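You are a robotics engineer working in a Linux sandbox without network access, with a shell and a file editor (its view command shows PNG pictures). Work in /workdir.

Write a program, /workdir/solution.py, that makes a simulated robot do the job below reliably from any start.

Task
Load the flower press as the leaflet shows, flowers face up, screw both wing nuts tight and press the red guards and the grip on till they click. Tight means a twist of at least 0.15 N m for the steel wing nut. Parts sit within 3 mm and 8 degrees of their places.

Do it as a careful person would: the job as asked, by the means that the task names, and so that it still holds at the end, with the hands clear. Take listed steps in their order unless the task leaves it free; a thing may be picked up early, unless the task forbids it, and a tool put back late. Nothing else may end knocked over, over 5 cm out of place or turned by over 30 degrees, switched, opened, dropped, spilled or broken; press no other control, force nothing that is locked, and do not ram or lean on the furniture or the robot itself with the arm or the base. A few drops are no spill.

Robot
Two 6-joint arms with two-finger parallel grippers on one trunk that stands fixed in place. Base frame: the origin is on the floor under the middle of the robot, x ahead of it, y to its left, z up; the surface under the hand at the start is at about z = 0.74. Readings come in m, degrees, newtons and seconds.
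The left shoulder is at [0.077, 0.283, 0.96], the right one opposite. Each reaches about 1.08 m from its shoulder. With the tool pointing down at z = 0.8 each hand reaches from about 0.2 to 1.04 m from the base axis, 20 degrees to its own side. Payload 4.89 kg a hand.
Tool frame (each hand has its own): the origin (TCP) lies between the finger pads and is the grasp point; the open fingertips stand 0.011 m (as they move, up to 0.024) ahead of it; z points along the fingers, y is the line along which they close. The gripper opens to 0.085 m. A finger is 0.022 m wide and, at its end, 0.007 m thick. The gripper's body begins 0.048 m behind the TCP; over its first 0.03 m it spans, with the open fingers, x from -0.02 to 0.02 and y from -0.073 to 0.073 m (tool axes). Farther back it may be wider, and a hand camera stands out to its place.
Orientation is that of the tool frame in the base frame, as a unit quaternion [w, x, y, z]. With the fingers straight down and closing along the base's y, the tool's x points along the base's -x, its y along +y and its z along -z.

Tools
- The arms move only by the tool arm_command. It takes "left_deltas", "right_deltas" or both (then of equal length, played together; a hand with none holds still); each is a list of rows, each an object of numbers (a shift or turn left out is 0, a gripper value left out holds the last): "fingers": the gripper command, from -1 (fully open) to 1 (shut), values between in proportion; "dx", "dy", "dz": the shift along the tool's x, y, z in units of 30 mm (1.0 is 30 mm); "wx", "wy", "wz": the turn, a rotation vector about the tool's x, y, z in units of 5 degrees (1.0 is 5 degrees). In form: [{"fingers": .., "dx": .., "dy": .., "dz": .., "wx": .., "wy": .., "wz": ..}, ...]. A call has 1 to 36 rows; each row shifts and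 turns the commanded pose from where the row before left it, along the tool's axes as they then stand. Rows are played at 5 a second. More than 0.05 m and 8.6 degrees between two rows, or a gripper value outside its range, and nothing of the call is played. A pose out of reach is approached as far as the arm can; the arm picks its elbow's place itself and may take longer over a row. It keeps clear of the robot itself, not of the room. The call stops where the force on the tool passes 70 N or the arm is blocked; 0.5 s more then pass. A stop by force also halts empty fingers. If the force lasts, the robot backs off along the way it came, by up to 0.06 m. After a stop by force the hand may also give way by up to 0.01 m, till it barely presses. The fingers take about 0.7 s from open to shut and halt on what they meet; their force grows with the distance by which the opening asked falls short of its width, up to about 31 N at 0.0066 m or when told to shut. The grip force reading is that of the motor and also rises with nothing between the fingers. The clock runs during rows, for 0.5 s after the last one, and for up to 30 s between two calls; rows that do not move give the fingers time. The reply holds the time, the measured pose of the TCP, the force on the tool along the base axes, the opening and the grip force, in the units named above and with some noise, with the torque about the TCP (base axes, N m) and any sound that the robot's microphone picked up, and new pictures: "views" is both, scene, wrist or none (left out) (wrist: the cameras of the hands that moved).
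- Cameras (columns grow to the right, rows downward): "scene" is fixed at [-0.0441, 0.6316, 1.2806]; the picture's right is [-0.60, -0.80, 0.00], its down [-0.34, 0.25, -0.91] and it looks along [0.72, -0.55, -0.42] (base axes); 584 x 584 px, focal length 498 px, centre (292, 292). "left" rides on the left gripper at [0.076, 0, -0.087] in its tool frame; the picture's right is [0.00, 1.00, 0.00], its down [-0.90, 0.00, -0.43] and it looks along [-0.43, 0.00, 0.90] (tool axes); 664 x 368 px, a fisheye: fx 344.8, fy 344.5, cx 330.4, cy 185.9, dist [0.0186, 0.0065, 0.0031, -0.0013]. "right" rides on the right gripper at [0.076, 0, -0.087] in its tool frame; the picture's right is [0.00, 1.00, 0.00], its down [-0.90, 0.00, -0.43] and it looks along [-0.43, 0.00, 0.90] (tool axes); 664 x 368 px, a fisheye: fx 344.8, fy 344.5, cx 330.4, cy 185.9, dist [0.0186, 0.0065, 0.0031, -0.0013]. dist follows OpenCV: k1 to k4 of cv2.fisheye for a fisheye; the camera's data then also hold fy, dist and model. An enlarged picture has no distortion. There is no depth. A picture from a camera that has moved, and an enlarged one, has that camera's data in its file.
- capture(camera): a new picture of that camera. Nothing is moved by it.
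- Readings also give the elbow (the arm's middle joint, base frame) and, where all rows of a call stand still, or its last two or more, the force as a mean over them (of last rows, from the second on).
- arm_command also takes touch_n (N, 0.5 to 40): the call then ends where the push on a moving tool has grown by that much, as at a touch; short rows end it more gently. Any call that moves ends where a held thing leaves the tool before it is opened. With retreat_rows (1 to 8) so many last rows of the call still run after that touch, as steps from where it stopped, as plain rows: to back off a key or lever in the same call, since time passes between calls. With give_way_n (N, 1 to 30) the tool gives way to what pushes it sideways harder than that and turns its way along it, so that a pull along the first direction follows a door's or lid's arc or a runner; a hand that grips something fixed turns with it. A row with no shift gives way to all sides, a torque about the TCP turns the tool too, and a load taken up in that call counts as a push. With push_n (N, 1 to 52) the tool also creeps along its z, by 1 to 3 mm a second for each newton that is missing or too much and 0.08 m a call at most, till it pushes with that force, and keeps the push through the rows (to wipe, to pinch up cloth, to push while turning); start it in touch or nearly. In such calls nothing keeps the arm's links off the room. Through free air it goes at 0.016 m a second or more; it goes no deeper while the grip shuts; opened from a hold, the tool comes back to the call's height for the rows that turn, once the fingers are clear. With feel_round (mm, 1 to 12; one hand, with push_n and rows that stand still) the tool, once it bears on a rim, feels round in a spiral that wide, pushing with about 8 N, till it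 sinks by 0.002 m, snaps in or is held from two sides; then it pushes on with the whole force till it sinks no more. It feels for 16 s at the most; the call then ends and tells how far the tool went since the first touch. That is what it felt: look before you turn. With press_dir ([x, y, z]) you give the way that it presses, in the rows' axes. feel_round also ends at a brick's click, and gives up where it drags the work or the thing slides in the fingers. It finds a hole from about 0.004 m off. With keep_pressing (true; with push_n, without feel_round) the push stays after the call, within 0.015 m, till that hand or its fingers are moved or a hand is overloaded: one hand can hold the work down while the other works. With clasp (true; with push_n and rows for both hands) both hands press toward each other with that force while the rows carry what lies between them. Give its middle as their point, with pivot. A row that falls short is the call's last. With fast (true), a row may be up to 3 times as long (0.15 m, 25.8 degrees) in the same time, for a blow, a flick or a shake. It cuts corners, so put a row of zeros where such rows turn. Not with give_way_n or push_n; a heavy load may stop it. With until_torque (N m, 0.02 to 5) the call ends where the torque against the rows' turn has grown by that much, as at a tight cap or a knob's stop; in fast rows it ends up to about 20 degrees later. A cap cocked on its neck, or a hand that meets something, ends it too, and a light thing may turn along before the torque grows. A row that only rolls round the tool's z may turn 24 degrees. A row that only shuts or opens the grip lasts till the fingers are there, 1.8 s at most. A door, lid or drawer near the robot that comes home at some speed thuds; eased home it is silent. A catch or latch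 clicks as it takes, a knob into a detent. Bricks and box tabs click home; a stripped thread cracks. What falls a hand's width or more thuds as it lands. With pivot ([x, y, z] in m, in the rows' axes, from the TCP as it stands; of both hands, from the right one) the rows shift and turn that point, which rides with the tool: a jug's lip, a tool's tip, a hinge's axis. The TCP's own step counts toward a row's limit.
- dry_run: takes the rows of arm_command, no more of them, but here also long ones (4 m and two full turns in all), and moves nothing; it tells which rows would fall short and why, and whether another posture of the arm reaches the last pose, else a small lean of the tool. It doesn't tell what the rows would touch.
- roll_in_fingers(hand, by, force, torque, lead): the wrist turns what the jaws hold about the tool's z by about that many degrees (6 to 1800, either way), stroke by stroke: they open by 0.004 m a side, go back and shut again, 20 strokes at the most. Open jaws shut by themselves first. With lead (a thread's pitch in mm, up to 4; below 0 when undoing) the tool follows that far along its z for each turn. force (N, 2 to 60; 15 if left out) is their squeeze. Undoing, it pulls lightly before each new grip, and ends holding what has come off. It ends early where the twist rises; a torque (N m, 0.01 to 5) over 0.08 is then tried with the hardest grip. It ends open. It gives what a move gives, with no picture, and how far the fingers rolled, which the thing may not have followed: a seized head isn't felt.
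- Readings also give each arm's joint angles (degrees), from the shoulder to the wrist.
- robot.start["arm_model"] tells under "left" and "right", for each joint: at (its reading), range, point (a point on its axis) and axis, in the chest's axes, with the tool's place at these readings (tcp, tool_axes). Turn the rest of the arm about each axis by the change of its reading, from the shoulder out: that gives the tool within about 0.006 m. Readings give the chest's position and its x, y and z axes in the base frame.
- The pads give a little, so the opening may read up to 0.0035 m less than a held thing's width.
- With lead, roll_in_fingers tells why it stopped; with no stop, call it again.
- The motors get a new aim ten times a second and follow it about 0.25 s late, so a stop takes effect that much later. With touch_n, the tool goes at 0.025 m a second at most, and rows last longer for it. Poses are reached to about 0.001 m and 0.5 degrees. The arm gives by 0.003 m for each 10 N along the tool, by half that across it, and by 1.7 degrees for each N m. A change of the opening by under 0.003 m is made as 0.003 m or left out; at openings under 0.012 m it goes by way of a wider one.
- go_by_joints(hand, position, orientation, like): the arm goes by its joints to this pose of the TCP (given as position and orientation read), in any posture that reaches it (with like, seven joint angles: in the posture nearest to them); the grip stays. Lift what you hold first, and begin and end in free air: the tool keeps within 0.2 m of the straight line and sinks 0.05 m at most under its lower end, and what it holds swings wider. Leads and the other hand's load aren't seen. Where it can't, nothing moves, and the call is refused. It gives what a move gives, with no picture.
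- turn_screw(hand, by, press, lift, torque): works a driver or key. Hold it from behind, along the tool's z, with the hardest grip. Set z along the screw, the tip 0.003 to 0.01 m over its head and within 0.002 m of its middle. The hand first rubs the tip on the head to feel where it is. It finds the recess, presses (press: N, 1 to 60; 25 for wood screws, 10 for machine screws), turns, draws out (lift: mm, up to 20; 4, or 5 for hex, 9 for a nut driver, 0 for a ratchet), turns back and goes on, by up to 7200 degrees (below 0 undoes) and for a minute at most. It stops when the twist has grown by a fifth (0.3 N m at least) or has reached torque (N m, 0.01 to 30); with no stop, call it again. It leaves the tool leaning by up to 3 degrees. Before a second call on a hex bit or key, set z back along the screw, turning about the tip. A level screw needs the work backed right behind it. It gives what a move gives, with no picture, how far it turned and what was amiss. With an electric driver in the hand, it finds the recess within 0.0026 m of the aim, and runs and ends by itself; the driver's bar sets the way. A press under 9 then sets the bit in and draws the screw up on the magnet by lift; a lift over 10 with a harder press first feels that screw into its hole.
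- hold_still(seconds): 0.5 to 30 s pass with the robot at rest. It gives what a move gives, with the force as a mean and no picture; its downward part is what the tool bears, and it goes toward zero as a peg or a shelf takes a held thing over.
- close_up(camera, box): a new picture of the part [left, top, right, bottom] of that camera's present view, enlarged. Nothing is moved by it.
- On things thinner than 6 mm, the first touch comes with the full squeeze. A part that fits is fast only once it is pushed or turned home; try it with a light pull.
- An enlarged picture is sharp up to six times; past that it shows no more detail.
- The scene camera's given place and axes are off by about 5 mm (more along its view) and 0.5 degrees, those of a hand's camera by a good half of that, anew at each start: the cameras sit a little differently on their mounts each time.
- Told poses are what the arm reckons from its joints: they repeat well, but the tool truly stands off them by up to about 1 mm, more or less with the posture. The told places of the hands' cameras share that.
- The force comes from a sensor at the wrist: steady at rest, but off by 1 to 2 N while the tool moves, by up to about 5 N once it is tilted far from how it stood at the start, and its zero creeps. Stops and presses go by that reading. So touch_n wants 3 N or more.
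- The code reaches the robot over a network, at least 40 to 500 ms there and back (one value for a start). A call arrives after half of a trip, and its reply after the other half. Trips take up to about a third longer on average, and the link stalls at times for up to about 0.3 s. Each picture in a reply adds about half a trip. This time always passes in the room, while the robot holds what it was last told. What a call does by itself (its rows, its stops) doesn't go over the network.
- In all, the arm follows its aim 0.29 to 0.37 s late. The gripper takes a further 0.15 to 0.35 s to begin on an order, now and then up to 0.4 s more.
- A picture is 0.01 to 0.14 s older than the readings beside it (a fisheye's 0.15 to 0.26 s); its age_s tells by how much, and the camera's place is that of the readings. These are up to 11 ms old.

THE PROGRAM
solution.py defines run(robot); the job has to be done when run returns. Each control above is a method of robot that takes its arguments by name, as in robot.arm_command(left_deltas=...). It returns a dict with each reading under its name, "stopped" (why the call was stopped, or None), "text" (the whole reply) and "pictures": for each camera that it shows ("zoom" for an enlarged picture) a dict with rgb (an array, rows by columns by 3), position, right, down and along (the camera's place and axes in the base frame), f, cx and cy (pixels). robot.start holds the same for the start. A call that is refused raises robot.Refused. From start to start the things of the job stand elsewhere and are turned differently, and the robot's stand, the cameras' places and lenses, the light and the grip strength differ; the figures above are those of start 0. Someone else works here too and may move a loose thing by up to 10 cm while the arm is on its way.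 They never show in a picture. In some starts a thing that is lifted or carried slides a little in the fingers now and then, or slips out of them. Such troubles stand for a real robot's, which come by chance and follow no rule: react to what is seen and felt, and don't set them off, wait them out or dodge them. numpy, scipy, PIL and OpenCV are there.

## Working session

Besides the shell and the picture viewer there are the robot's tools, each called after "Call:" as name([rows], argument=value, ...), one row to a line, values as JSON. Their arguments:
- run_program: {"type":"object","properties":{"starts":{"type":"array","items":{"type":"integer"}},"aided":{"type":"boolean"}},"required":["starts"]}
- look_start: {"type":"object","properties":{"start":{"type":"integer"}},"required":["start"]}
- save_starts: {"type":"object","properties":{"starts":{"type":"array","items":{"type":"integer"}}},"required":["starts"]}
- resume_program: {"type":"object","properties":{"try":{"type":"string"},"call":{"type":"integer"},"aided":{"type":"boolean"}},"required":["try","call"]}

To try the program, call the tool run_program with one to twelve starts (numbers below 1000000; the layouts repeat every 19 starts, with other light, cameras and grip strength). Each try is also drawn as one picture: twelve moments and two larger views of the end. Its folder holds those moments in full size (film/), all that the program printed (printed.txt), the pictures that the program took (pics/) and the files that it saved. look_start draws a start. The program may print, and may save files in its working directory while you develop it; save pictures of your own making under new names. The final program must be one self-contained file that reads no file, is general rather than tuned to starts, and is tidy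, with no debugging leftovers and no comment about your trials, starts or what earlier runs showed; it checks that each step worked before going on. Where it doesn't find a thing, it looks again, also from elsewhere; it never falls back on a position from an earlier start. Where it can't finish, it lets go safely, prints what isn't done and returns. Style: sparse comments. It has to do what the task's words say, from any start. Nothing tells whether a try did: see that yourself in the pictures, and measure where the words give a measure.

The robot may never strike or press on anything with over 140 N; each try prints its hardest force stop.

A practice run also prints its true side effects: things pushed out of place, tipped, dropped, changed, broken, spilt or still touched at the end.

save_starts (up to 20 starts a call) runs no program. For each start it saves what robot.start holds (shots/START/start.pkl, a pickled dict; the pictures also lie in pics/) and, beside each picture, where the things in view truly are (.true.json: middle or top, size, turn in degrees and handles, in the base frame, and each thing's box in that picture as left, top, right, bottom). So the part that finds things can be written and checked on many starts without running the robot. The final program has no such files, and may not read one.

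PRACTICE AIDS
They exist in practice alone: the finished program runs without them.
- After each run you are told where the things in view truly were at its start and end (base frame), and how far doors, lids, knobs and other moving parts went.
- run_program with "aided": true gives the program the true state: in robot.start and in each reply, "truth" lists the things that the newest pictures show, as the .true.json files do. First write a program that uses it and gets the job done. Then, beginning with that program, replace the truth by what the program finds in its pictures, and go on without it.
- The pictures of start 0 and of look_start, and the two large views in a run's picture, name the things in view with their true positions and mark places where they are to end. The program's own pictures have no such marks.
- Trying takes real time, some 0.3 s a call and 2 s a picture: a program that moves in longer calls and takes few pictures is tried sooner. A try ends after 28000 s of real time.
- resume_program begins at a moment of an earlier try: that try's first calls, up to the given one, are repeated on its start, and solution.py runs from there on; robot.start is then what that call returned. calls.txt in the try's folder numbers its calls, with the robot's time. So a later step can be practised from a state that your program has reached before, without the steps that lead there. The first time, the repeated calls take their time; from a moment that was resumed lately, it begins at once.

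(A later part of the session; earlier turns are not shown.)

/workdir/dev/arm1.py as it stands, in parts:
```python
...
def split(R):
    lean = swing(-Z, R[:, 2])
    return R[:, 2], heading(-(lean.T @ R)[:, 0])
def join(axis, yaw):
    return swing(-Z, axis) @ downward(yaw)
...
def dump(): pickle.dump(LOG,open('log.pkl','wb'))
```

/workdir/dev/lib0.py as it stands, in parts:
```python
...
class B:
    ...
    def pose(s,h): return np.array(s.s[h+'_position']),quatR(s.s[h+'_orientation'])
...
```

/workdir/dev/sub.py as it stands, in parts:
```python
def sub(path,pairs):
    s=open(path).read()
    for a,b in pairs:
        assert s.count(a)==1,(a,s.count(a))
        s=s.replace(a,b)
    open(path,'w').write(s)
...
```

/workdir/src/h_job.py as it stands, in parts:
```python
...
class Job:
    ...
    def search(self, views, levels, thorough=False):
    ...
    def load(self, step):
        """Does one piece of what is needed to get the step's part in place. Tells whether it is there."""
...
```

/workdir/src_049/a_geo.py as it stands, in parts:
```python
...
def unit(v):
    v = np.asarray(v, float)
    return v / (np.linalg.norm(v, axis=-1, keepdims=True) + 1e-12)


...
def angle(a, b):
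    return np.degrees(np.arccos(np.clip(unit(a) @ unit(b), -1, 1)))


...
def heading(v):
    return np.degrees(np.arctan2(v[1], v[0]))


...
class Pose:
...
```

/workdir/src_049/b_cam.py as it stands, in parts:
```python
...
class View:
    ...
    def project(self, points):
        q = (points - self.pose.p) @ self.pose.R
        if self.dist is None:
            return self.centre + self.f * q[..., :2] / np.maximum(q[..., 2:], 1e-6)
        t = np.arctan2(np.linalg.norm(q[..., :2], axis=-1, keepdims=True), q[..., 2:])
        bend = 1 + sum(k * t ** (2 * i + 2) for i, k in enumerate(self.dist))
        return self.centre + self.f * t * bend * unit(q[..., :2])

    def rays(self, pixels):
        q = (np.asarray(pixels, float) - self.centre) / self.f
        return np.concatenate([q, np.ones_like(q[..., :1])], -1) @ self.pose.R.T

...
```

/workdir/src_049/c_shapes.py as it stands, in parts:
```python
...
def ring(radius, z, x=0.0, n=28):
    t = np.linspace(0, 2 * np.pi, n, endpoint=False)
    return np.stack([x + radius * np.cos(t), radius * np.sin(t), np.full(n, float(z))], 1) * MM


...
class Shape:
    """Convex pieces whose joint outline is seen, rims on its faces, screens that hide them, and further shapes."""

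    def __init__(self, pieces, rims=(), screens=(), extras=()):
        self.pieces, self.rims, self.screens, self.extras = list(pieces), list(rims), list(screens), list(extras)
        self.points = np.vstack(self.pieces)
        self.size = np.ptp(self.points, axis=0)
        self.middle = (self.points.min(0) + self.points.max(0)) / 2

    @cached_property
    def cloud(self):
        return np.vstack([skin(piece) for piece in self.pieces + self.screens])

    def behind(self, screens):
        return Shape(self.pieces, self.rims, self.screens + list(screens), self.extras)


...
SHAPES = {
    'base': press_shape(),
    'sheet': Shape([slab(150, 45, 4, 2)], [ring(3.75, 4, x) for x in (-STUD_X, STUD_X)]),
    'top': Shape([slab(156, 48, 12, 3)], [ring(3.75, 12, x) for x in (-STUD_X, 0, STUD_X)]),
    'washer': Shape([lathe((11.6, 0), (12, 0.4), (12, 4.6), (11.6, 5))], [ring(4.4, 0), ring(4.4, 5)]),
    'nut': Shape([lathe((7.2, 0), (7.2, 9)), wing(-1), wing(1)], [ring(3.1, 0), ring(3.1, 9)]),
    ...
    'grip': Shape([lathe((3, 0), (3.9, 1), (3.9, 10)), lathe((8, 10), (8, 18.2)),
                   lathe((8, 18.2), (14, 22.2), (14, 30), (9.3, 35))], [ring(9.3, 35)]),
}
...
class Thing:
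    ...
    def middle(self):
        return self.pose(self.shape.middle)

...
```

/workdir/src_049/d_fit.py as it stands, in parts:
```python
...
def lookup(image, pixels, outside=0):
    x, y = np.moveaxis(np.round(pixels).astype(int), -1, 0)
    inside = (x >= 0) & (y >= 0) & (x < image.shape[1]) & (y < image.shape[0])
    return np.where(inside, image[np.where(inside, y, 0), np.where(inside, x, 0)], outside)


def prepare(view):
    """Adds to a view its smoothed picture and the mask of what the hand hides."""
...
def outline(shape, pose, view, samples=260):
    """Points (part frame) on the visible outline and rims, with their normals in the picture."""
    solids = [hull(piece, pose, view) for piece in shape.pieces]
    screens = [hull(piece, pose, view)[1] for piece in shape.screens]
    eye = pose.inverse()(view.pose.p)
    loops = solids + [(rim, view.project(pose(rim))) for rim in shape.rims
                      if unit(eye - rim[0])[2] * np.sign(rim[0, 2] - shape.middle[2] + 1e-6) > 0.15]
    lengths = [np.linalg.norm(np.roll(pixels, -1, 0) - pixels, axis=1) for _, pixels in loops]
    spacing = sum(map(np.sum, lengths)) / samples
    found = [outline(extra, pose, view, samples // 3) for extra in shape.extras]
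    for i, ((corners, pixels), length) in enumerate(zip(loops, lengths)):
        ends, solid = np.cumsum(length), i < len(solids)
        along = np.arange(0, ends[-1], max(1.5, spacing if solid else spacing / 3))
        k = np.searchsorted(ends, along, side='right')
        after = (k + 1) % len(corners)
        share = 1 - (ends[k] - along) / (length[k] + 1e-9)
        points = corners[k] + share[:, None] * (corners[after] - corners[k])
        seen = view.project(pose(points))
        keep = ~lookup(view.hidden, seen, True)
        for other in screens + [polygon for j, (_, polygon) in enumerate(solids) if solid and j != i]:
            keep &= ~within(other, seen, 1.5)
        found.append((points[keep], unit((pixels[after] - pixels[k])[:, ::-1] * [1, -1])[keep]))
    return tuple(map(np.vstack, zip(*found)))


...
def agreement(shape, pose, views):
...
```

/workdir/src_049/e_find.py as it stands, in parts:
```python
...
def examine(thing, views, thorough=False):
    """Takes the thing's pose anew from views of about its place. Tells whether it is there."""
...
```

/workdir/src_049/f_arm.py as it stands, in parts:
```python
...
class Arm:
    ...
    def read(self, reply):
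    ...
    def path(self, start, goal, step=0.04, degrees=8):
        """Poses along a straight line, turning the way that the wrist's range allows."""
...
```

View /workdir/pics/v.png

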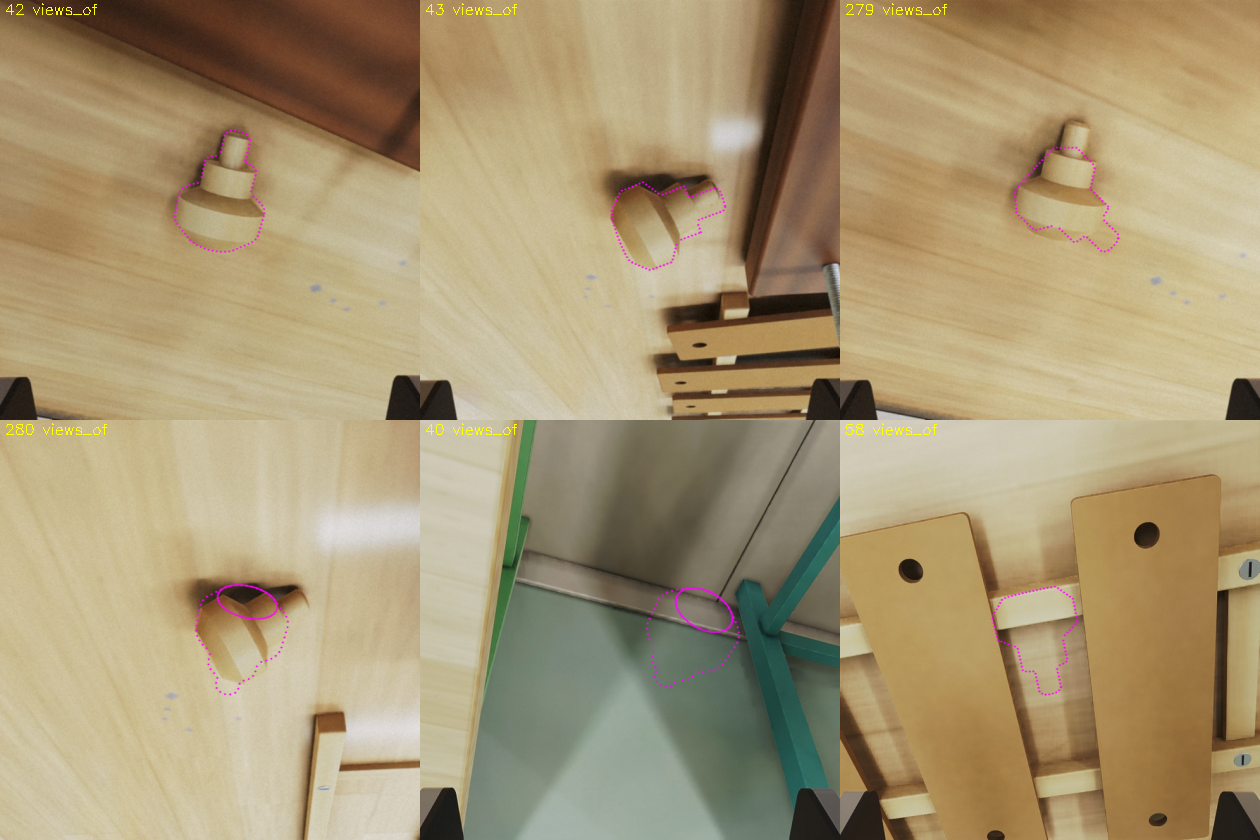

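```bash
cd /workdir; cat dev/lib.py; grep -H "inspect .* grip(" runs/04[3-9]*/log.txt runs/05*/log.txt | sed -E 's/runs\///; s/\/log.txt: *[0-9.]+ #[0-9]+ *= inspect//' | awk '{print $1,$2,$3,$4,$5,$NF}' | column -c 200
```

```text
exec(open('/workdir/dev/common.py').read())
import multiprocessing as mp, re
cv2.setNumThreads(1); np.set_printoptions(precision=3,suppress=True,linewidth=200)
O=pickle.load(open('/workdir/data/all.pkl','rb'))
NEED={'divider':5,'washer':2,'nut':2,'guard':2,'blank':0}
def things_of(s):
    out,err=O[s]; T=[]
    for o in sorted(out,key=lambda o:-o['q']):
        if sum(t.name==o['name'] for t in T)<NEED.get(o['name'],1): T.append(Thing(o['kind'],Pose(o['p'],o['R']),o['name'],o['q']))
    return T,err
class Fake:
    start={'pictures':{'left':{},'right':{}}}
    for n,y in (('left',.5),('right',-.5)): start.update({n+'_orientation':[0,0,1,0],n+'_position':[.5,y,1.],n+'_contact_force':[0]*3,n+'_moment':[0]*3,n+'_grip_width':.085})
def views(run,ns):
    L=pickle.load(open(f'/workdir/runs/{run}/log.pkl','rb')); out=[]
    for n in ns:
        p=L[n]; p['rgb']=cv2.imdecode(p['enc'],1); e=[q for q in L if q['hand']==p['hand']][-1]['error']
        v=prepare(View(p,e,Pose(*p['tool']),p['opening'])); v.n=n; v.pic=p; out.append(v)
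    return out
def setup(s,V=None):
    T,err=things_of(s); V=V or [v for v in loadf(f'/workdir/data/{s}.pkl',err) if v.tag=='survey']
    j=Job(Fake); j.press=[t for t in T if t.kind=='base'][0]; j.things=[t for t in T if t.kind!='base']
    j.press.pose=Pose([*j.press.pose.p[:2],.74],turn(Z,heading(j.press.pose.R[:,0])))
    for t in j.things:
        tr=min(truth(s),key=lambda r:apart(r['centre'],t.middle))
        if t.kind in ('nut','guard','grip'):
            a=t.pose.R[:,2]; R=swing(a,Z if t.kind=='guard' else without(a,Z))@t.pose.R
            if t.kind=='nut': R=swing(R[:,0],without(R[:,0],Z))@R
            t.pose=Pose([*t.middle[:2],.74+{'nut':.0072,'guard':.008,'grip':.014}[t.kind]],R)*Pose(-t.shape.middle)
        else:
            if tr['tilt']<1: t.pose=Pose(t.pose.p,swing(t.pose.R[:,2],Z)@t.pose.R)
            t.pose=t.pose.shifted(Z*max(tr['centre'][2]-t.middle[2],.74-t.cloud()[:,2].min()))
    j.ground.survey(V,T); j.V=V
    return j
def mosaic(g,V,rows=(110,345),cols=(0,467),k=1.5):
    acc=np.zeros(g.grid.shape,float); n=np.zeros(g.grid.shape[:2])+1e-6
    for v in V:
        m=sees(v,g.grid); acc+=from_above(v,v.rgb,g.grid)*m[...,None]; n+=m
    im=(acc/n[...,None]).astype(np.uint8); im2=im.copy()
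    im2[g.height==g.RAIL]=(255,0,255); im2[g.height==g.LUMP]=(0,0,255); im2[~g.inside]//=2
    return [cv2.resize(np.ascontiguousarray(i.transpose(1,0,2)[::-1,::-1][slice(*rows),slice(*cols)]),None,fx=k,fy=k) for i in (im,im2)]
def desc(m,t):
    if not m: return 'None'
    tool=t.pose*m.grasp.held.inverse(); T=m.place.pose*m.grasp.held.inverse()
    return '%s%.1f/%.0f>%.0f%s'%(m.arm.name[0],m.cost,angle(tool.R[:,2],-Z),angle(T.R[:,2],-Z),'d%d'%m.drop if m.drop>11 else '')bash: column: command not found
```

```bash
cd /workdir; grep -H "inspect .* grip(" runs/04[3-9]*/log.txt runs/05*/log.txt | sed -E 's/runs\///; s/\/log.txt: *[0-9.]+ #[0-9]+ *= inspect//; s/_start/_/' | awk '{print $1,substr($2,1,1),$5,$NF}' | paste -sd';'
cat > dev/g1.py <<'E'
exec(open('/workdir/dev/lib.py').read())
import os
# collects close-up views of grip inspections
out=[]
for f in sorted(glob.glob('/workdir/runs/04[3-9]*/log.txt')+glob.glob('/workdir/runs/05*/log.txt')):
    run=f.split('/')[3]; T=open(f).read().split('\n'); L=None
    for a,b in zip(T,T[1:]):
        m=re.search(r'= inspect (\w+) grip\(([-\d.]+) ([-\d.]+) ([-\d.]+) y([-\d.]+) t([-\d.]+)\) q([\d.]+)',b)
        if not m: continue
        ns=list(map(int,re.findall(r'v(\d+)',a.split('q')[0])))
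        if not ns: continue
        L=L or pickle.load(open(f'/workdir/runs/{run}/log.pkl','rb'))
        d=np.array(list(map(float,re.search(r' d \[(.*?)\]',a)[1].split())))
        F=[x for x in pickle.load(open(f'/workdir/runs/{run}/fits.pkl','rb')) if x[0]==ns[0]]
        out.append(dict(run=run,ok=m[1]=='True',q=float(m[7]),pics=[{k:v for k,v in L[n].items() if k!='truth'} for n in ns],ns=ns,end=F[0][3].mean(0),d=d))
pickle.dump(out,open('/workdir/data/grips.pkl','wb')); print(len(out))
E
OMP_NUM_THREADS=1 python3 dev/g1.py
```

```text
043_13 T 754.0 q0.69;043_6 T 754.8 q0.63;043_8 T 754.7 q0.75;043_9 T 748.8 q0.48;047_0 T 754.5 q0.70;047_12 T 754.2 q0.69;047_15 T 754.4 q0.73;047_15 T 754.7 q0.75;047_15 T 754.5 q0.72;047_15 T 754.4 q0.74;047_15 T 754.4 q0.74;047_15 T 754.4 q0.72;047_15 T 754.4 q0.72;047_15 T 754.4 q0.72;047_15 T 754.4 q0.71;047_15 T 754.4 q0.71;047_15 T 754.4 q0.72;047_15 T 754.4 q0.74;047_15 T 754.4 q0.71;047_15 T 754.4 q0.72;047_5 T 754.6 q0.75;047_5 F 740.8 q0.18;047_5 T 743.8 q0.76;047_5 T 744.1 q0.76;047_7 T 743.7 q0.74;048_1 T 754.4 q0.69;048_1 T 754.1 q0.72;048_17 F 751.1 q0.42;048_17 T 747.5 q0.51;048_17 T 743.1 q0.67;048_17 T 754.2 q0.69;048_18 T 754.5 q0.68;048_18 T 754.1 q0.70;048_2 T 754.2 q0.71;048_2 T 754.5 q0.69;048_2 T 754.5 q0.71;048_9 T 754.6 q0.68;048_9 T 754.2 q0.72;048_9 T 754.4 q0.70;048_9 T 754.5 q0.71;049_1 T 755.0 q0.69;049_1 T 754.8 q0.71;049_10 T 743.6 q0.68;049_10 T 744.1 q0.74;049_16 T 754.2 q0.69;049_16 T 754.6 q0.67;049_18 T 754.4 q0.67;049_18 T 754.2 q0.72;049_18 T 754.3 q0.75;049_3 T 754.0 q0.70;049_3 T 753.9 q0.72;049_4 T 754.6 q0.71;049_4 T 754.3 q0.70;050_40 T 754.6 q0.71;050_40 T 753.1 q0.74;050_45 T 743.6 q0.76;050_47 T 754.5 q0.70;050_47 T 754.3 q0.72;050_47 T 754.2 q0.76;050_49 T 754.4 q0.73;050_49 T 754.4 q0.74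;050_51 T 754.0 q0.72;050_51 T 754.5 q0.73;050_52 T 754.2 q0.71;050_52 T 754.2 q0.72;055_45 T 744.1 q0.75;055_45 T 743.9 q0.75;055_45 T 744.1 q0.73;055_55 F 762.3 q0.30;055_55 T 749.0 q0.47;055_55 F 761.8 q0.38;055_55 F 763.4 q0.41;055_58 T 754.9 q0.76;055_58 T 755.5 q0.75;055_63 T 754.2 q0.68;055_63 T 754.3 q0.63;055_67 T 744.2 q0.71;055_67 T 744.2 q0.74;055_70 T 755.1 q0.67;055_70 T 754.6 q0.68
80
```

```bash
cd /workdir; cp -r src src_055; cat > /tmp/e3.py <<'E'
import sys; sys.path.insert(0,'dev')
from sub import *
sub('src/c_shapes.py',[
('''    """Convex pieces whose joint outline is seen, rims on its faces, screens that hide them, and further shapes."""

    def __init__(self, pieces, rims=(), screens=(), extras=()):
        self.pieces, self.rims, self.screens, self.extras = list(pieces), list(rims), list(screens), list(extras)
''','''    """Convex pieces whose joint outline is seen, rims on its faces, screens that hide them, further shapes,
    and creases that run round its z."""

    def __init__(self, pieces, rims=(), screens=(), extras=(), creases=()):
        self.pieces, self.rims, self.screens, self.extras, self.creases = map(list, (pieces, rims, screens, extras, creases))
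'''),
("(14, 30), (9.3, 35))], [ring(9.3, 35)]),","(14, 30), (9.3, 35))], [ring(9.3, 35)], creases=[ring(14, 22.2), ring(14, 30)]),"),
])
sub('src/d_fit.py',[
("""    loops = solids + [(rim, view.project(pose(rim))) for rim in shape.rims
                      if unit(eye - rim[0])[2] * np.sign(rim[0, 2] - shape.middle[2] + 1e-6) > 0.15]
""","""    rims = [rim for rim in shape.rims if unit(eye - rim[0])[2] * np.sign(rim[0, 2] - shape.middle[2] + 1e-6) > 0.15]
    loops = solids + [(loop, view.project(pose(loop))) for loop in shape.creases + rims]
"""),
("""        ends, solid = np.cumsum(length), i < len(solids)
        along = np.arange(0, ends[-1], max(1.5, spacing if solid else spacing / 3))
""","""        ends, solid, rim = np.cumsum(length), i < len(solids), i >= len(loops) - len(rims)
        along = np.arange(0, ends[-1], max(1.5, spacing / 3 if rim else spacing))
"""),
("""        keep = ~lookup(view.hidden, seen, True)
""","""        keep = ~lookup(view.hidden, seen, True)
        if not solid and not rim:
            keep &= np.sum(unit(points * [1, 1, 0]) * unit(eye - points), 1) > 0.3
"""),
])
E
python3 /tmp/e3.py
cat > dev/g2.py <<'E'
exec(open('/workdir/dev/lib.py').read())
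G=pickle.load(open('/workdir/data/grips.pkl','rb'))
def mk(g):
    out=[]
    for p in g['pics']:
        p=dict(p); p['rgb']=cv2.imdecode(p['enc'],1); out.append(prepare(View(p,p['error'],Pose(*p['tool']),p['opening'])))
    return out
def aim(V):
    A=np.zeros((3,3)); b=np.zeros(3)
    for v in V:
        r=unit(v.rays(np.array(v.rgb.shape[1::-1])/2)); P=np.eye(3)-np.outer(r,r); A+=P; b+=P@v.pose.p
    return np.linalg.solve(A+1e-9*np.eye(3),b)
def job(i):
    g=G[i]; V=mk(g); out=[]
    for cre in (0,1):
        SHAPES['grip'].creases=[ring(14,22.2),ring(14,30)]*cre
        t=Thing('grip',Pose(aim(V)-SHAPES['grip'].middle)); r=examine(t,V,True)
        out.append('%s q%.2f sh%.2f z%.1f t%.0f y%.0f m%s'%(int(bool(r)),t.quality,agreement(t.shape,t.pose,V),t.pose.p[2]*1e3,angle(t.pose.R[:,2],Z),heading(t.pose.R[:,2]),(t.middle*1e3).round()))
    return '%s %s q%.2f | '%(g['run'],g['ns'],g['q'])+' | '.join(out)
if __name__=='__main__':
    seen=set(); I=[]
    for i,g in enumerate(G):
        if g['q']<.6 or g['run'] not in seen: I.append(i)
        if g['q']>=.6: seen.add(g['run'])
    for l in mp.Pool(2).map(job,I,1): print(l)
E
time OMP_NUM_THREADS=1 python3 dev/g2.py
```

```text
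043_start13 [194, 195] q0.69 | 0 q0.40 sh0.20 z754.5 t91 y60 m[621. -78. 754.] | 0 q0.44 sh0.12 z757.0 t96 y62 m[622. -76. 755.]
043_start6 [179, 180] q0.63 | 0 q0.43 sh0.22 z752.5 t86 y-77 m[858.  29. 754.] | 0 q0.37 sh0.26 z740.9 t17 y-131 m[854.  27. 758.]
043_start8 [182, 183] q0.75 | 1 q0.46 sh0.17 z756.5 t95 y138 m[ 631. -344.  755.] | 1 q0.49 sh0.11 z753.9 t90 y138 m[ 630. -343.  754.]
043_start9 [184, 185] q0.48 | 1 q0.52 sh0.40 z748.5 t77 y-10 m[714. 123. 753.] | 1 q0.73 sh0.85 z743.2 t65 y-9 m[713. 124. 751.]
047_start0 [192, 193] q0.70 | 0 q0.43 sh0.26 z748.8 t77 y55 m[556. 203. 753.] | 0 q0.37 sh0.27 z754.8 t92 y52 m[557. 202. 754.]
047_start12 [199, 200] q0.69 | 0 q0.38 sh0.26 z755.5 t93 y-131 m[ 609. -153.  755.] | 1 q0.47 sh0.16 z753.0 t87 y-119 m[ 607. -152.  754.]
047_start15 [181, 182] q0.73 | 0 q0.43 sh0.26 z761.8 t106 y132 m[546. -68. 757.] | 0 q0.44 sh0.10 z753.0 t87 y138 m[544. -71. 754.]
047_start5 [172, 173] q0.75 | 1 q0.53 sh0.28 z752.9 t87 y173 m[715.  97. 754.] | 1 q0.69 sh0.89 z754.3 t90 y171 m[715.  95. 754.]
047_start5 [175, 176] q0.18 | 0 q0.18 sh0.12 z740.3 t5 y128 m[714. 113. 758.] | 0 q0.18 sh0.19 z765.4 t115 y34 m[731.  97. 758.]
047_start7 [207, 208] q0.74 | 0 q0.42 sh0.17 z741.1 t21 y149 m[693. -85. 757.] | 0 q0.44 sh0.18 z743.0 t64 y160 m[700. -88. 751.]
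048_start1 [46, 47] q0.69 | 1 q0.46 sh0.30 z754.9 t92 y23 m[ 623. -330.  754.] | 0 q0.41 sh0.19 z755.2 t92 y19 m[ 629. -328.  755.]
048_start17 [44, 45] q0.42 | 1 q0.52 sh0.16 z748.8 t77 y11 m[953. -18. 753.] | 0 q0.35 sh0.14 z740.9 t18 y-126 m[957. -18. 758.]
048_start17 [62, 63] q0.51 | 1 q0.52 sh0.36 z747.2 t74 y10 m[948. -20. 752.] | 0 q0.42 sh0.27 z747.7 t75 y10 m[950. -20. 752.]
048_start17 [206, 207] q0.67 | 0 q0.43 sh0.20 z748.2 t76 y4 m[951. -20. 752.] | 0 q0.40 sh0.15 z746.7 t73 y10 m[954. -18. 752.]
048_start18 [46, 47] q0.68 | 0 q0.35 sh0.20 z752.6 t86 y14 m[630.  65. 754.] | 0 q0.36 sh0.18 z765.7 t116 y9 m[630.  66. 758.]
048_start2 [38, 39] q0.71 | 1 q0.47 sh0.18 z756.8 t96 y-41 m[687. -95. 755.] | 0 q0.39 sh0.24 z751.2 t83 y-44 m[689. -95. 753.]
048_start9 [44, 45] q0.68 | 0 q0.43 sh0.27 z747.2 t74 y-2 m[725. 126. 752.] | 0 q0.40 sh0.19 z749.3 t78 y-4 m[725. 126. 753.]
049_start1 [42, 43] q0.69 | 0 q0.43 sh0.17 z761.0 t104 y17 m[ 623. -330.  757.] | 0 q0.41 sh0.26 z755.9 t94 y20 m[ 629. -328.  755.]
049_start10 [41, 42] q0.68 | 0 q0.33 sh0.13 z740.7 t13 y-22 m[684.  21. 758.] | 0 q0.35 sh0.13 z743.9 t66 y175 m[683.  21. 751.]
049_start16 [42, 43] q0.69 | 0 q0.39 sh0.28 z758.3 t99 y-150 m[582. 155. 756.] | 1 q0.48 sh0.07 z754.3 t91 y-141 m[581. 158. 754.]
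049_start18 [40, 41] q0.67 | 0 q0.40 sh0.29 z756.4 t95 y-5 m[621.  68. 755.] | 0 q0.37 sh0.18 z764.4 t112 y12 m[630.  67. 758.]
049_start3 [42, 43] q0.70 | 0 q0.41 sh0.29 z748.3 t76 y-146 m[548. -36. 752.] | 0 q0.44 sh0.17 z755.6 t93 y76 m[541. -35. 755.]
049_start4 [40, 41] q0.71 | 1 q0.46 sh0.22 z754.0 t90 y123 m[685. 142. 754.] | 0 q0.38 sh0.16 z752.7 t87 y115 m[678. 141. 754.]
050_start40 [40, 41] q0.71 | 1 q0.49 sh0.45 z753.3 t88 y-41 m[683. -98. 754.] | 1 q0.48 sh0.33 z753.8 t90 y-41 m[684. -99. 754.]
050_start45 [40, 41] q0.76 | 0 q0.37 sh0.15 z740.4 t7 y-148 m[692. -82. 758.] | 0 q0.37 sh0.13 z744.1 t67 y164 m[703. -86. 751.]
050_start47 [41, 42] q0.70 | 0 q0.40 sh0.30 z747.6 t75 y2 m[724. 124. 752.] | 0 q0.41 sh0.16 z754.1 t90 y-4 m[723. 127. 754.]
050_start49 [42, 43] q0.73 | 0 q0.38 sh0.31 z759.8 t102 y-118 m[572. 218. 756.] | 0 q0.43 sh0.15 z753.2 t88 y-106 m[571. 221. 754.]
050_start51 [42, 43] q0.72 | 1 q0.49 sh0.17 z752.0 t85 y64 m[620. -79. 754.] | 0 q0.44 sh0.23 z757.1 t96 y61 m[623. -78. 755.]
050_start52 [42, 43] q0.71 | 0 q0.43 sh0.19 z756.8 t95 y3 m[558.  72. 755.] | 0 q0.43 sh0.16 z753.6 t89 y1 m[558.  71. 754.]
055_start45 [40, 41] q0.75 | 0 q0.36 sh0.14 z760.7 t104 y152 m[702. -85. 757.] | 0 q0.36 sh0.17 z744.1 t67 y161 m[704. -86. 751.]
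055_start55 [40, 41] q0.30 | 0 q0.25 sh0.13 z740.5 t10 y128 m[960. 701. 758.] | 0 q0.24 sh0.21 z765.7 t116 y-174 m[961. 701. 758.]
055_start55 [42, 43] q0.47 | 1 q0.64 sh0.80 z743.3 t65 y10 m[950. -23. 751.] | 1 q0.58 sh0.65 z743.1 t64 y10 m[950. -23. 751.]
055_start55 [58, 59] q0.38 | 0 q0.30 sh0.21 z762.2 t107 y-166 m[853. 277. 757.] | 0 q0.30 sh0.24 z750.2 t81 y-3 m[833. 272. 753.]
055_start55 [279, 280] q0.41 | 1 q0.69 sh0.82 z743.8 t65 y10 m[950. -24. 751.] | 1 q0.69 sh0.86 z743.7 t64 y10 m[950. -24. 751.]
055_start58 [42, 43] q0.76 | 1 q0.51 sh0.27 z754.2 t90 y23 m[ 624. -331.  754.] | 0 q0.41 sh0.22 z746.9 t73 y-164 m[ 641. -325.  752.]
055_start63 [40, 41] q0.68 | 0 q0.42 sh0.25 z759.9 t102 y-81 m[858.  31. 756.] | 0 q0.38 sh0.24 z775.7 t175 y-65 m[861.  34. 758.]
055_start67 [72, 73] q0.71 | 1 q0.69 sh0.87 z744.2 t67 y179 m[682.  18. 751.] | 1 q0.73 sh0.88 z743.9 t66 y179 m[682.  18. 751.]
055_start70 [40, 41] q0.67 | 0 q0.39 sh0.23 z740.2 t3 y25 m[626. -73. 758.] | 1 q0.47 sh0.13 z755.5 t93 y61 m[625. -76. 755.]
real	0m12.214s
user	0m23.474s
sys	0m0.189s
```

```bash
cd /workdir; ls; wc -l src/*.py; cat src/c_shapes.py src/d_fit.py
```

```text
__pycache__
data
dev
mk.sh
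mont.py
pics
runs
shots
solution.py
src
src_039
src_043
src_047
src_049
src_055
start0
tt.py
   82 src/a_geo.py
   36 src/b_cam.py
  131 src/c_shapes.py
  155 src/d_fit.py
  369 src/e_find.py
  180 src/f_arm.py
  194 src/g_plan.py
  704 src/h_job.py
 1851 total


# ---------------------------------------------------------------- the parts (sizes in mm, z = 0 at each part's foot)

def ring(radius, z, x=0.0, n=28):
    t = np.linspace(0, 2 * np.pi, n, endpoint=False)
    return np.stack([x + radius * np.cos(t), radius * np.sin(t), np.full(n, float(z))], 1) * MM


def lathe(*profile, x=0.0):
    return np.vstack([ring(radius, z, x) for radius, z in profile])


def box(xs, ys, zs):
    return np.array(list(itertools.product(xs, ys, zs)), float) * MM


def slab(length, width, height, corner):
    rounded = lathe((corner, 0), (corner, height))[::2]
    return np.vstack([rounded + offset for offset in box((corner - length / 2, length / 2 - corner),
                                                         (corner - width / 2, width / 2 - corner), (0,))])


def wing(side):
    outline = ((6.8, 2.4), (11.8, 4.3), (18.6, 12), (17.8, 17.7), (13.3, 17.7), (6.6, 9))
    return np.array([(side * x, y, z) for x, z in outline for y in (-1.8, 1.8)]) * MM


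def skin(piece):
    """Points on a convex piece's surface, about 5 mm apart."""
    spans = [np.linspace(low, high, int((high - low) / MM / 5) + 2) for low, high in zip(piece.min(0), piece.max(0))]
    points, faces = box(*spans) / MM, ConvexHull(piece).equations
    outside = (points @ faces[:, :3].T + faces[:, 3]).max(1)
    return np.vstack([points[(outside < 0.3 * MM) & (outside > -2.5 * MM)], piece[::max(1, len(piece) // 25)]])


class Shape:
    """Convex pieces whose joint outline is seen, rims on its faces, screens that hide them, further shapes,
    and creases that run round its z."""

    def __init__(self, pieces, rims=(), screens=(), extras=(), creases=()):
        self.pieces, self.rims, self.screens, self.extras, self.creases = map(list, (pieces, rims, screens, extras, creases))
        self.points = np.vstack(self.pieces)
        self.size = np.ptp(self.points, axis=0)
        self.middle = (self.points.min(0) + self.points.max(0)) / 2

    @cached_property
    def cloud(self):
        return np.vstack([skin(piece) for piece in self.pieces + self.screens])

    def behind(self, screens):
        return Shape(self.pieces, self.rims, self.screens + list(screens), self.extras)


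STUD_X, STUD_TOP, BASE_TOP, SHEET, STACK_TOP = 61, 100, 16, 3.96, 63.6
BOARDS = ('sheet', 'top', 'base')


def stud(foot, x=0.0):
    return Shape([lathe((2.85, foot), (2.85, STUD_TOP - 1.2), (1.8, STUD_TOP), x=x)], [ring(1.8, STUD_TOP, x)])


def press_shape(parts=()):
    """The press with these parts, whose poses are given in its frame."""
    level = BASE_TOP + sum(SHEET if part.kind == 'sheet' else 12 for part in parts if part.kind in BOARDS)
    fittings = [piece for part in parts if part.kind not in BOARDS for piece in part.pieces()]
    studs = [stud(level, x) for x in (-STUD_X, STUD_X)]
    screens = [s.points for s in studs] + fittings
    extras = [s.behind(fittings) for s in studs]
    extras += [Shape(part.pieces(), map(part.pose, part.shape.rims), screens) for part in parts if part.kind == 'top']
    board = np.vstack([slab(170, 56, BASE_TOP - 1.5, 2), slab(167.5, 53.5, BASE_TOP, 2)])
    stack = [slab(157, 48.5, level, 2) if level > 60 else slab(151, 46.5, level, 2)] * bool(parts)
    return Shape([board], screens=stack + screens, extras=extras)


SHAPES = {
    'base': press_shape(),
    'sheet': Shape([slab(150, 45, 4, 2)], [ring(3.75, 4, x) for x in (-STUD_X, STUD_X)]),
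    'top': Shape([slab(156, 48, 12, 3)], [ring(3.75, 12, x) for x in (-STUD_X, 0, STUD_X)]),
    'washer': Shape([lathe((11.6, 0), (12, 0.4), (12, 4.6), (11.6, 5))], [ring(4.4, 0), ring(4.4, 5)]),
    'nut': Shape([lathe((7.2, 0), (7.2, 9)), wing(-1), wing(1)], [ring(3.1, 0), ring(3.1, 9)]),
    'guard': Shape([lathe((7, 0), (7, 13), (4, 16))], [ring(4, 16), ring(3, 0)]),
    'grip': Shape([lathe((3, 0), (3.9, 1), (3.9, 10)), lathe((8, 10), (8, 18.2)),
                   lathe((8, 18.2), (14, 22.2), (14, 30), (9.3, 35))], [ring(9.3, 35)], creases=[ring(14, 22.2), ring(14, 30)]),
}
SHAPES['head'] = Shape(SHAPES['grip'].pieces[1:], SHAPES['grip'].rims)


class Thing:
    def __init__(self, kind, pose, name=None, quality=0.0):
        self.kind, self.pose, self.name, self.quality = kind, pose, name or kind, quality
        self.shape, self.step = SHAPES[kind], None

    @property
    def middle(self):
        return self.pose(self.shape.middle)

    def at(self, pose):
        other = copy.copy(self)
        other.pose = pose
        return other

    def pieces(self):
        return [self.pose(piece) for piece in self.shape.pieces + self.shape.screens]

    def cloud(self):
        return self.pose(self.shape.cloud)


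def finger_reach(opening):
    """How far the fingertips stand ahead of the TCP."""
    return 0.011 + 0.0572 * (np.sqrt(1 - ((opening / 2 - 0.0052) / 0.0572) ** 2) - 0.758)


# The hand as boxes: x range, y range and z range in the tool frame.
BODY = np.array([((-20, 20), (-42, 42), (-99, -47)), ((-40, 40), (-40, 40), (-300, -98)), ((-54, -29), (-14, 14), (-118, -80)),
                 ((38, 70), (-8, 8), (-124, -100)), ((62, 98), (-14, 14), (-113, -79))], float)


def finger_boxes(opening):
    half, tip, boxes = opening / 2 / MM, finger_reach(opening) / MM, []
    for s in (-1, 1):
        boxes += [((-11, 11), sorted((s * half, s * (half + 7.5))), (tip - 38, tip)),
                  ((-9, 9), sorted((s * half, s * (half + 14))), (tip - 38, tip - 7)),
                  ((-14, 14), sorted((s * half, s * (half + 31))), (-75, tip - 36)),
                  ((-14, 14), sorted((s * 40, s * (63 + half / 4))), (-82, -50))]
    return np.array(boxes)


def gripper_boxes(opening):
    return np.vstack([BODY, finger_boxes(opening)])


# ---------------------------------------------------------------- fitting a shape to the edges in pictures

def covered(view, pieces, margin=0):
    """A mask of the pixels that these convex pieces (base frame) cover."""
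    mask = np.zeros(view.rgb.shape[:2], np.uint8)
    camera = view.pose
    for piece in pieces:
        piece = piece[(piece - camera.p) @ camera.R[:, 2] > 0.005]
        if len(piece) > 2:
            pixels = np.clip(view.project(piece), -9000, 9000)
            cv2.fillConvexPoly(mask, cv2.convexHull(np.round(pixels * 8).astype(np.int32)), 1, shift=3)
    if margin:
        mask = ndimage.maximum_filter(mask, 2 * int(margin) + 1)
    return mask > 0


def lookup(image, pixels, outside=0):
    x, y = np.moveaxis(np.round(pixels).astype(int), -1, 0)
    inside = (x >= 0) & (y >= 0) & (x < image.shape[1]) & (y < image.shape[0])
    return np.where(inside, image[np.where(inside, y, 0), np.where(inside, x, 0)], outside)


def prepare(view):
    """Adds to a view its smoothed picture and the mask of what the hand hides."""
    fingers = [view.tool(box(*b)) for b in finger_boxes(view.opening)]
    view.hidden = covered(view, fingers, max(3, view.f * 0.008))
    view.smooth = cv2.GaussianBlur(np.sqrt(view.rgb.astype(np.float32) + 8) * 16, (0, 0), 0.9)
    view.channels = None
    return view


def masked(view, thing):
    other = copy.copy(view)
    other.hidden = view.hidden | covered(view, thing.pieces(), max(3, view.f * 0.008))
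    return other


def hull(piece, pose, view):
    pixels = view.project(pose(piece)).astype(np.float32)
    order = cv2.convexHull(pixels, returnPoints=False)[:, 0]
    return piece[order], pixels[order]


def within(polygon, pixels, margin):
    sides = np.roll(polygon, -1, 0) - polygon
    inward = unit(sides[:, ::-1] * [-1, 1])
    return (np.einsum('psk,sk->ps', pixels[:, None] - polygon, inward) > -margin).all(1)


def outline(shape, pose, view, samples=260):
    """Points (part frame) on the visible outline and rims, with their normals in the picture."""
    solids = [hull(piece, pose, view) for piece in shape.pieces]
    screens = [hull(piece, pose, view)[1] for piece in shape.screens]
    eye = pose.inverse()(view.pose.p)
    rims = [rim for rim in shape.rims if unit(eye - rim[0])[2] * np.sign(rim[0, 2] - shape.middle[2] + 1e-6) > 0.15]
    loops = solids + [(loop, view.project(pose(loop))) for loop in shape.creases + rims]
    lengths = [np.linalg.norm(np.roll(pixels, -1, 0) - pixels, axis=1) for _, pixels in loops]
    spacing = sum(map(np.sum, lengths)) / samples
    found = [outline(extra, pose, view, samples // 3) for extra in shape.extras]
    for i, ((corners, pixels), length) in enumerate(zip(loops, lengths)):
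        ends, solid, rim = np.cumsum(length), i < len(solids), i >= len(loops) - len(rims)
        along = np.arange(0, ends[-1], max(1.5, spacing / 3 if rim else spacing))
        k = np.searchsorted(ends, along, side='right')
        after = (k + 1) % len(corners)
        share = 1 - (ends[k] - along) / (length[k] + 1e-9)
        points = corners[k] + share[:, None] * (corners[after] - corners[k])
        seen = view.project(pose(points))
        keep = ~lookup(view.hidden, seen, True)
        if not solid and not rim:
            keep &= np.sum(unit(points * [1, 1, 0]) * unit(eye - points), 1) > 0.3
        for other in screens + [polygon for j, (_, polygon) in enumerate(solids) if solid and j != i]:
            keep &= ~within(other, seen, 1.5)
        found.append((points[keep], unit((pixels[after] - pixels[k])[:, ::-1] * [1, -1])[keep]))
    return tuple(map(np.vstack, zip(*found)))


def find_edges(view, pixels, normals, reach):
    """For each point: where along its normal, within reach pixels, the best edge lies, and its strength."""
    stride = max(0.5, reach / 12)
    offsets = np.arange(-reach - 3 * stride, reach + 3.1 * stride, stride)
    profile = 0
    for side in (-1.5, 0, 1.5):
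        at = pixels[:, None] + normals[:, None] * offsets[:, None] + (normals[:, ::-1] * [side, -side])[:, None]
        profile = profile + cv2.remap(view.smooth, at.astype(np.float32), None, cv2.INTER_LINEAR,
                                      borderMode=cv2.BORDER_REPLICATE) / 3
    slope = ndimage.gaussian_filter1d(profile, 0.8, axis=1, order=1) / stride
    grey = slope.mean(2, keepdims=True)
    slope = np.sqrt(grey[..., 0] ** 2 + 3 * np.sum((slope - grey) ** 2, 2))
    peaks = (slope[:, 1:-1] >= slope[:, :-2]) & (slope[:, 1:-1] > slope[:, 2:])
    merit = np.sqrt(slope[:, 1:-1]) * peaks * np.exp(-0.5 * (offsets[1:-1] / reach) ** 2)
    k, rows = merit.argmax(1) + 1, np.arange(len(pixels))
    a, b, c = slope[rows, k - 1], slope[rows, k], slope[rows, k + 1]
    shift = np.clip(0.5 * (a - c) / np.minimum(a - 2 * b + c, -1e-6), -0.5, 0.5)
    return offsets[k] + shift * stride, b * peaks[rows, k - 1]


def edge_marks(shape, pose, view, reach):
    """Outline points, their normals, the edges found within reach (m), and pixels per metre."""
    points, normals = outline(shape, pose, view)
    if len(points) < 8:
        return None
    pixels = view.project(pose(points))
    scale = view.f / max(0.02, np.mean((pose(points) - view.pose.p) @ view.pose.R[:, 2]))
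    offset, strength = find_edges(view, pixels, normals, max(2.0, reach * scale))
    return points, normals, pixels + normals * offset[:, None], np.minimum(1, strength / 2), scale


def misfit(marks, pose, view):
    points, normals, edges, weight, scale = marks
    return np.sum((view.project(pose(points)) - edges) * normals, 1) / scale


def improve(errors, strength, step):
    """One robust Gauss-Newton step; the unknowns are in units of how far they may be off."""
    slopes = np.stack([errors(step + 0.01 * e) for e in np.eye(len(step))], 1)
    now = errors(step)
    slopes, change = (slopes - now[:, None]) / 0.01, np.zeros(len(step))
    for _ in range(6):
        weighted = slopes.T * (0.1 * strength / (1 + (now + slopes @ change) ** 2) ** 2)
        change = -np.linalg.solve(weighted @ slopes + np.eye(len(step)), weighted @ now + step)
    return step + change


def pivot_of(shape, pose, frame):
    pose = Pose(pose.p, Rotation.from_matrix(pose.R).as_matrix())
    pivot = Pose(pose(shape.middle), pose.R if frame is None else frame)
    return pivot, pivot.inverse() * pose


def fit(shape, pose, views, freedom, reaches=(4, 2.5, 1.5, 1, 0.6), frame=None):
    """The pose that best lays the shape on the edges, and the share of its outline that lies on one.

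    freedom: how far the first pose may be off, in mm along and degrees about the part's or the frame's axes.
    """
    (pivot, inner), step = pivot_of(shape, pose, frame), np.zeros(6)
    place = lambda step: pivot.nudged(step * freedom) * inner
    for reach in np.array(reaches) * MM:
        found = [(m, v) for v in views for m in [edge_marks(shape, place(step), v, reach)] if m]
        if not found:
            return pose, 0.0
        errors = lambda s: np.concatenate([misfit(m, p, v) for p in [place(s)] for m, v in found]) / (0.35 * reach)
        step = improve(errors, np.concatenate([m[3] for m, _ in found]), step)
    return place(step), agreement(shape, place(step), views)


def agreement(shape, pose, views):
    hits = []
    for view in views:
        marks = edge_marks(shape, pose, view, 2.5 * MM)
        if marks:
            near = np.abs(misfit(marks, pose, view)) < max(0.5 * MM, 1 / marks[4])
            hits.append(near * marks[3])
    return float(np.concatenate(hits).mean()) if hits else 0.0
```

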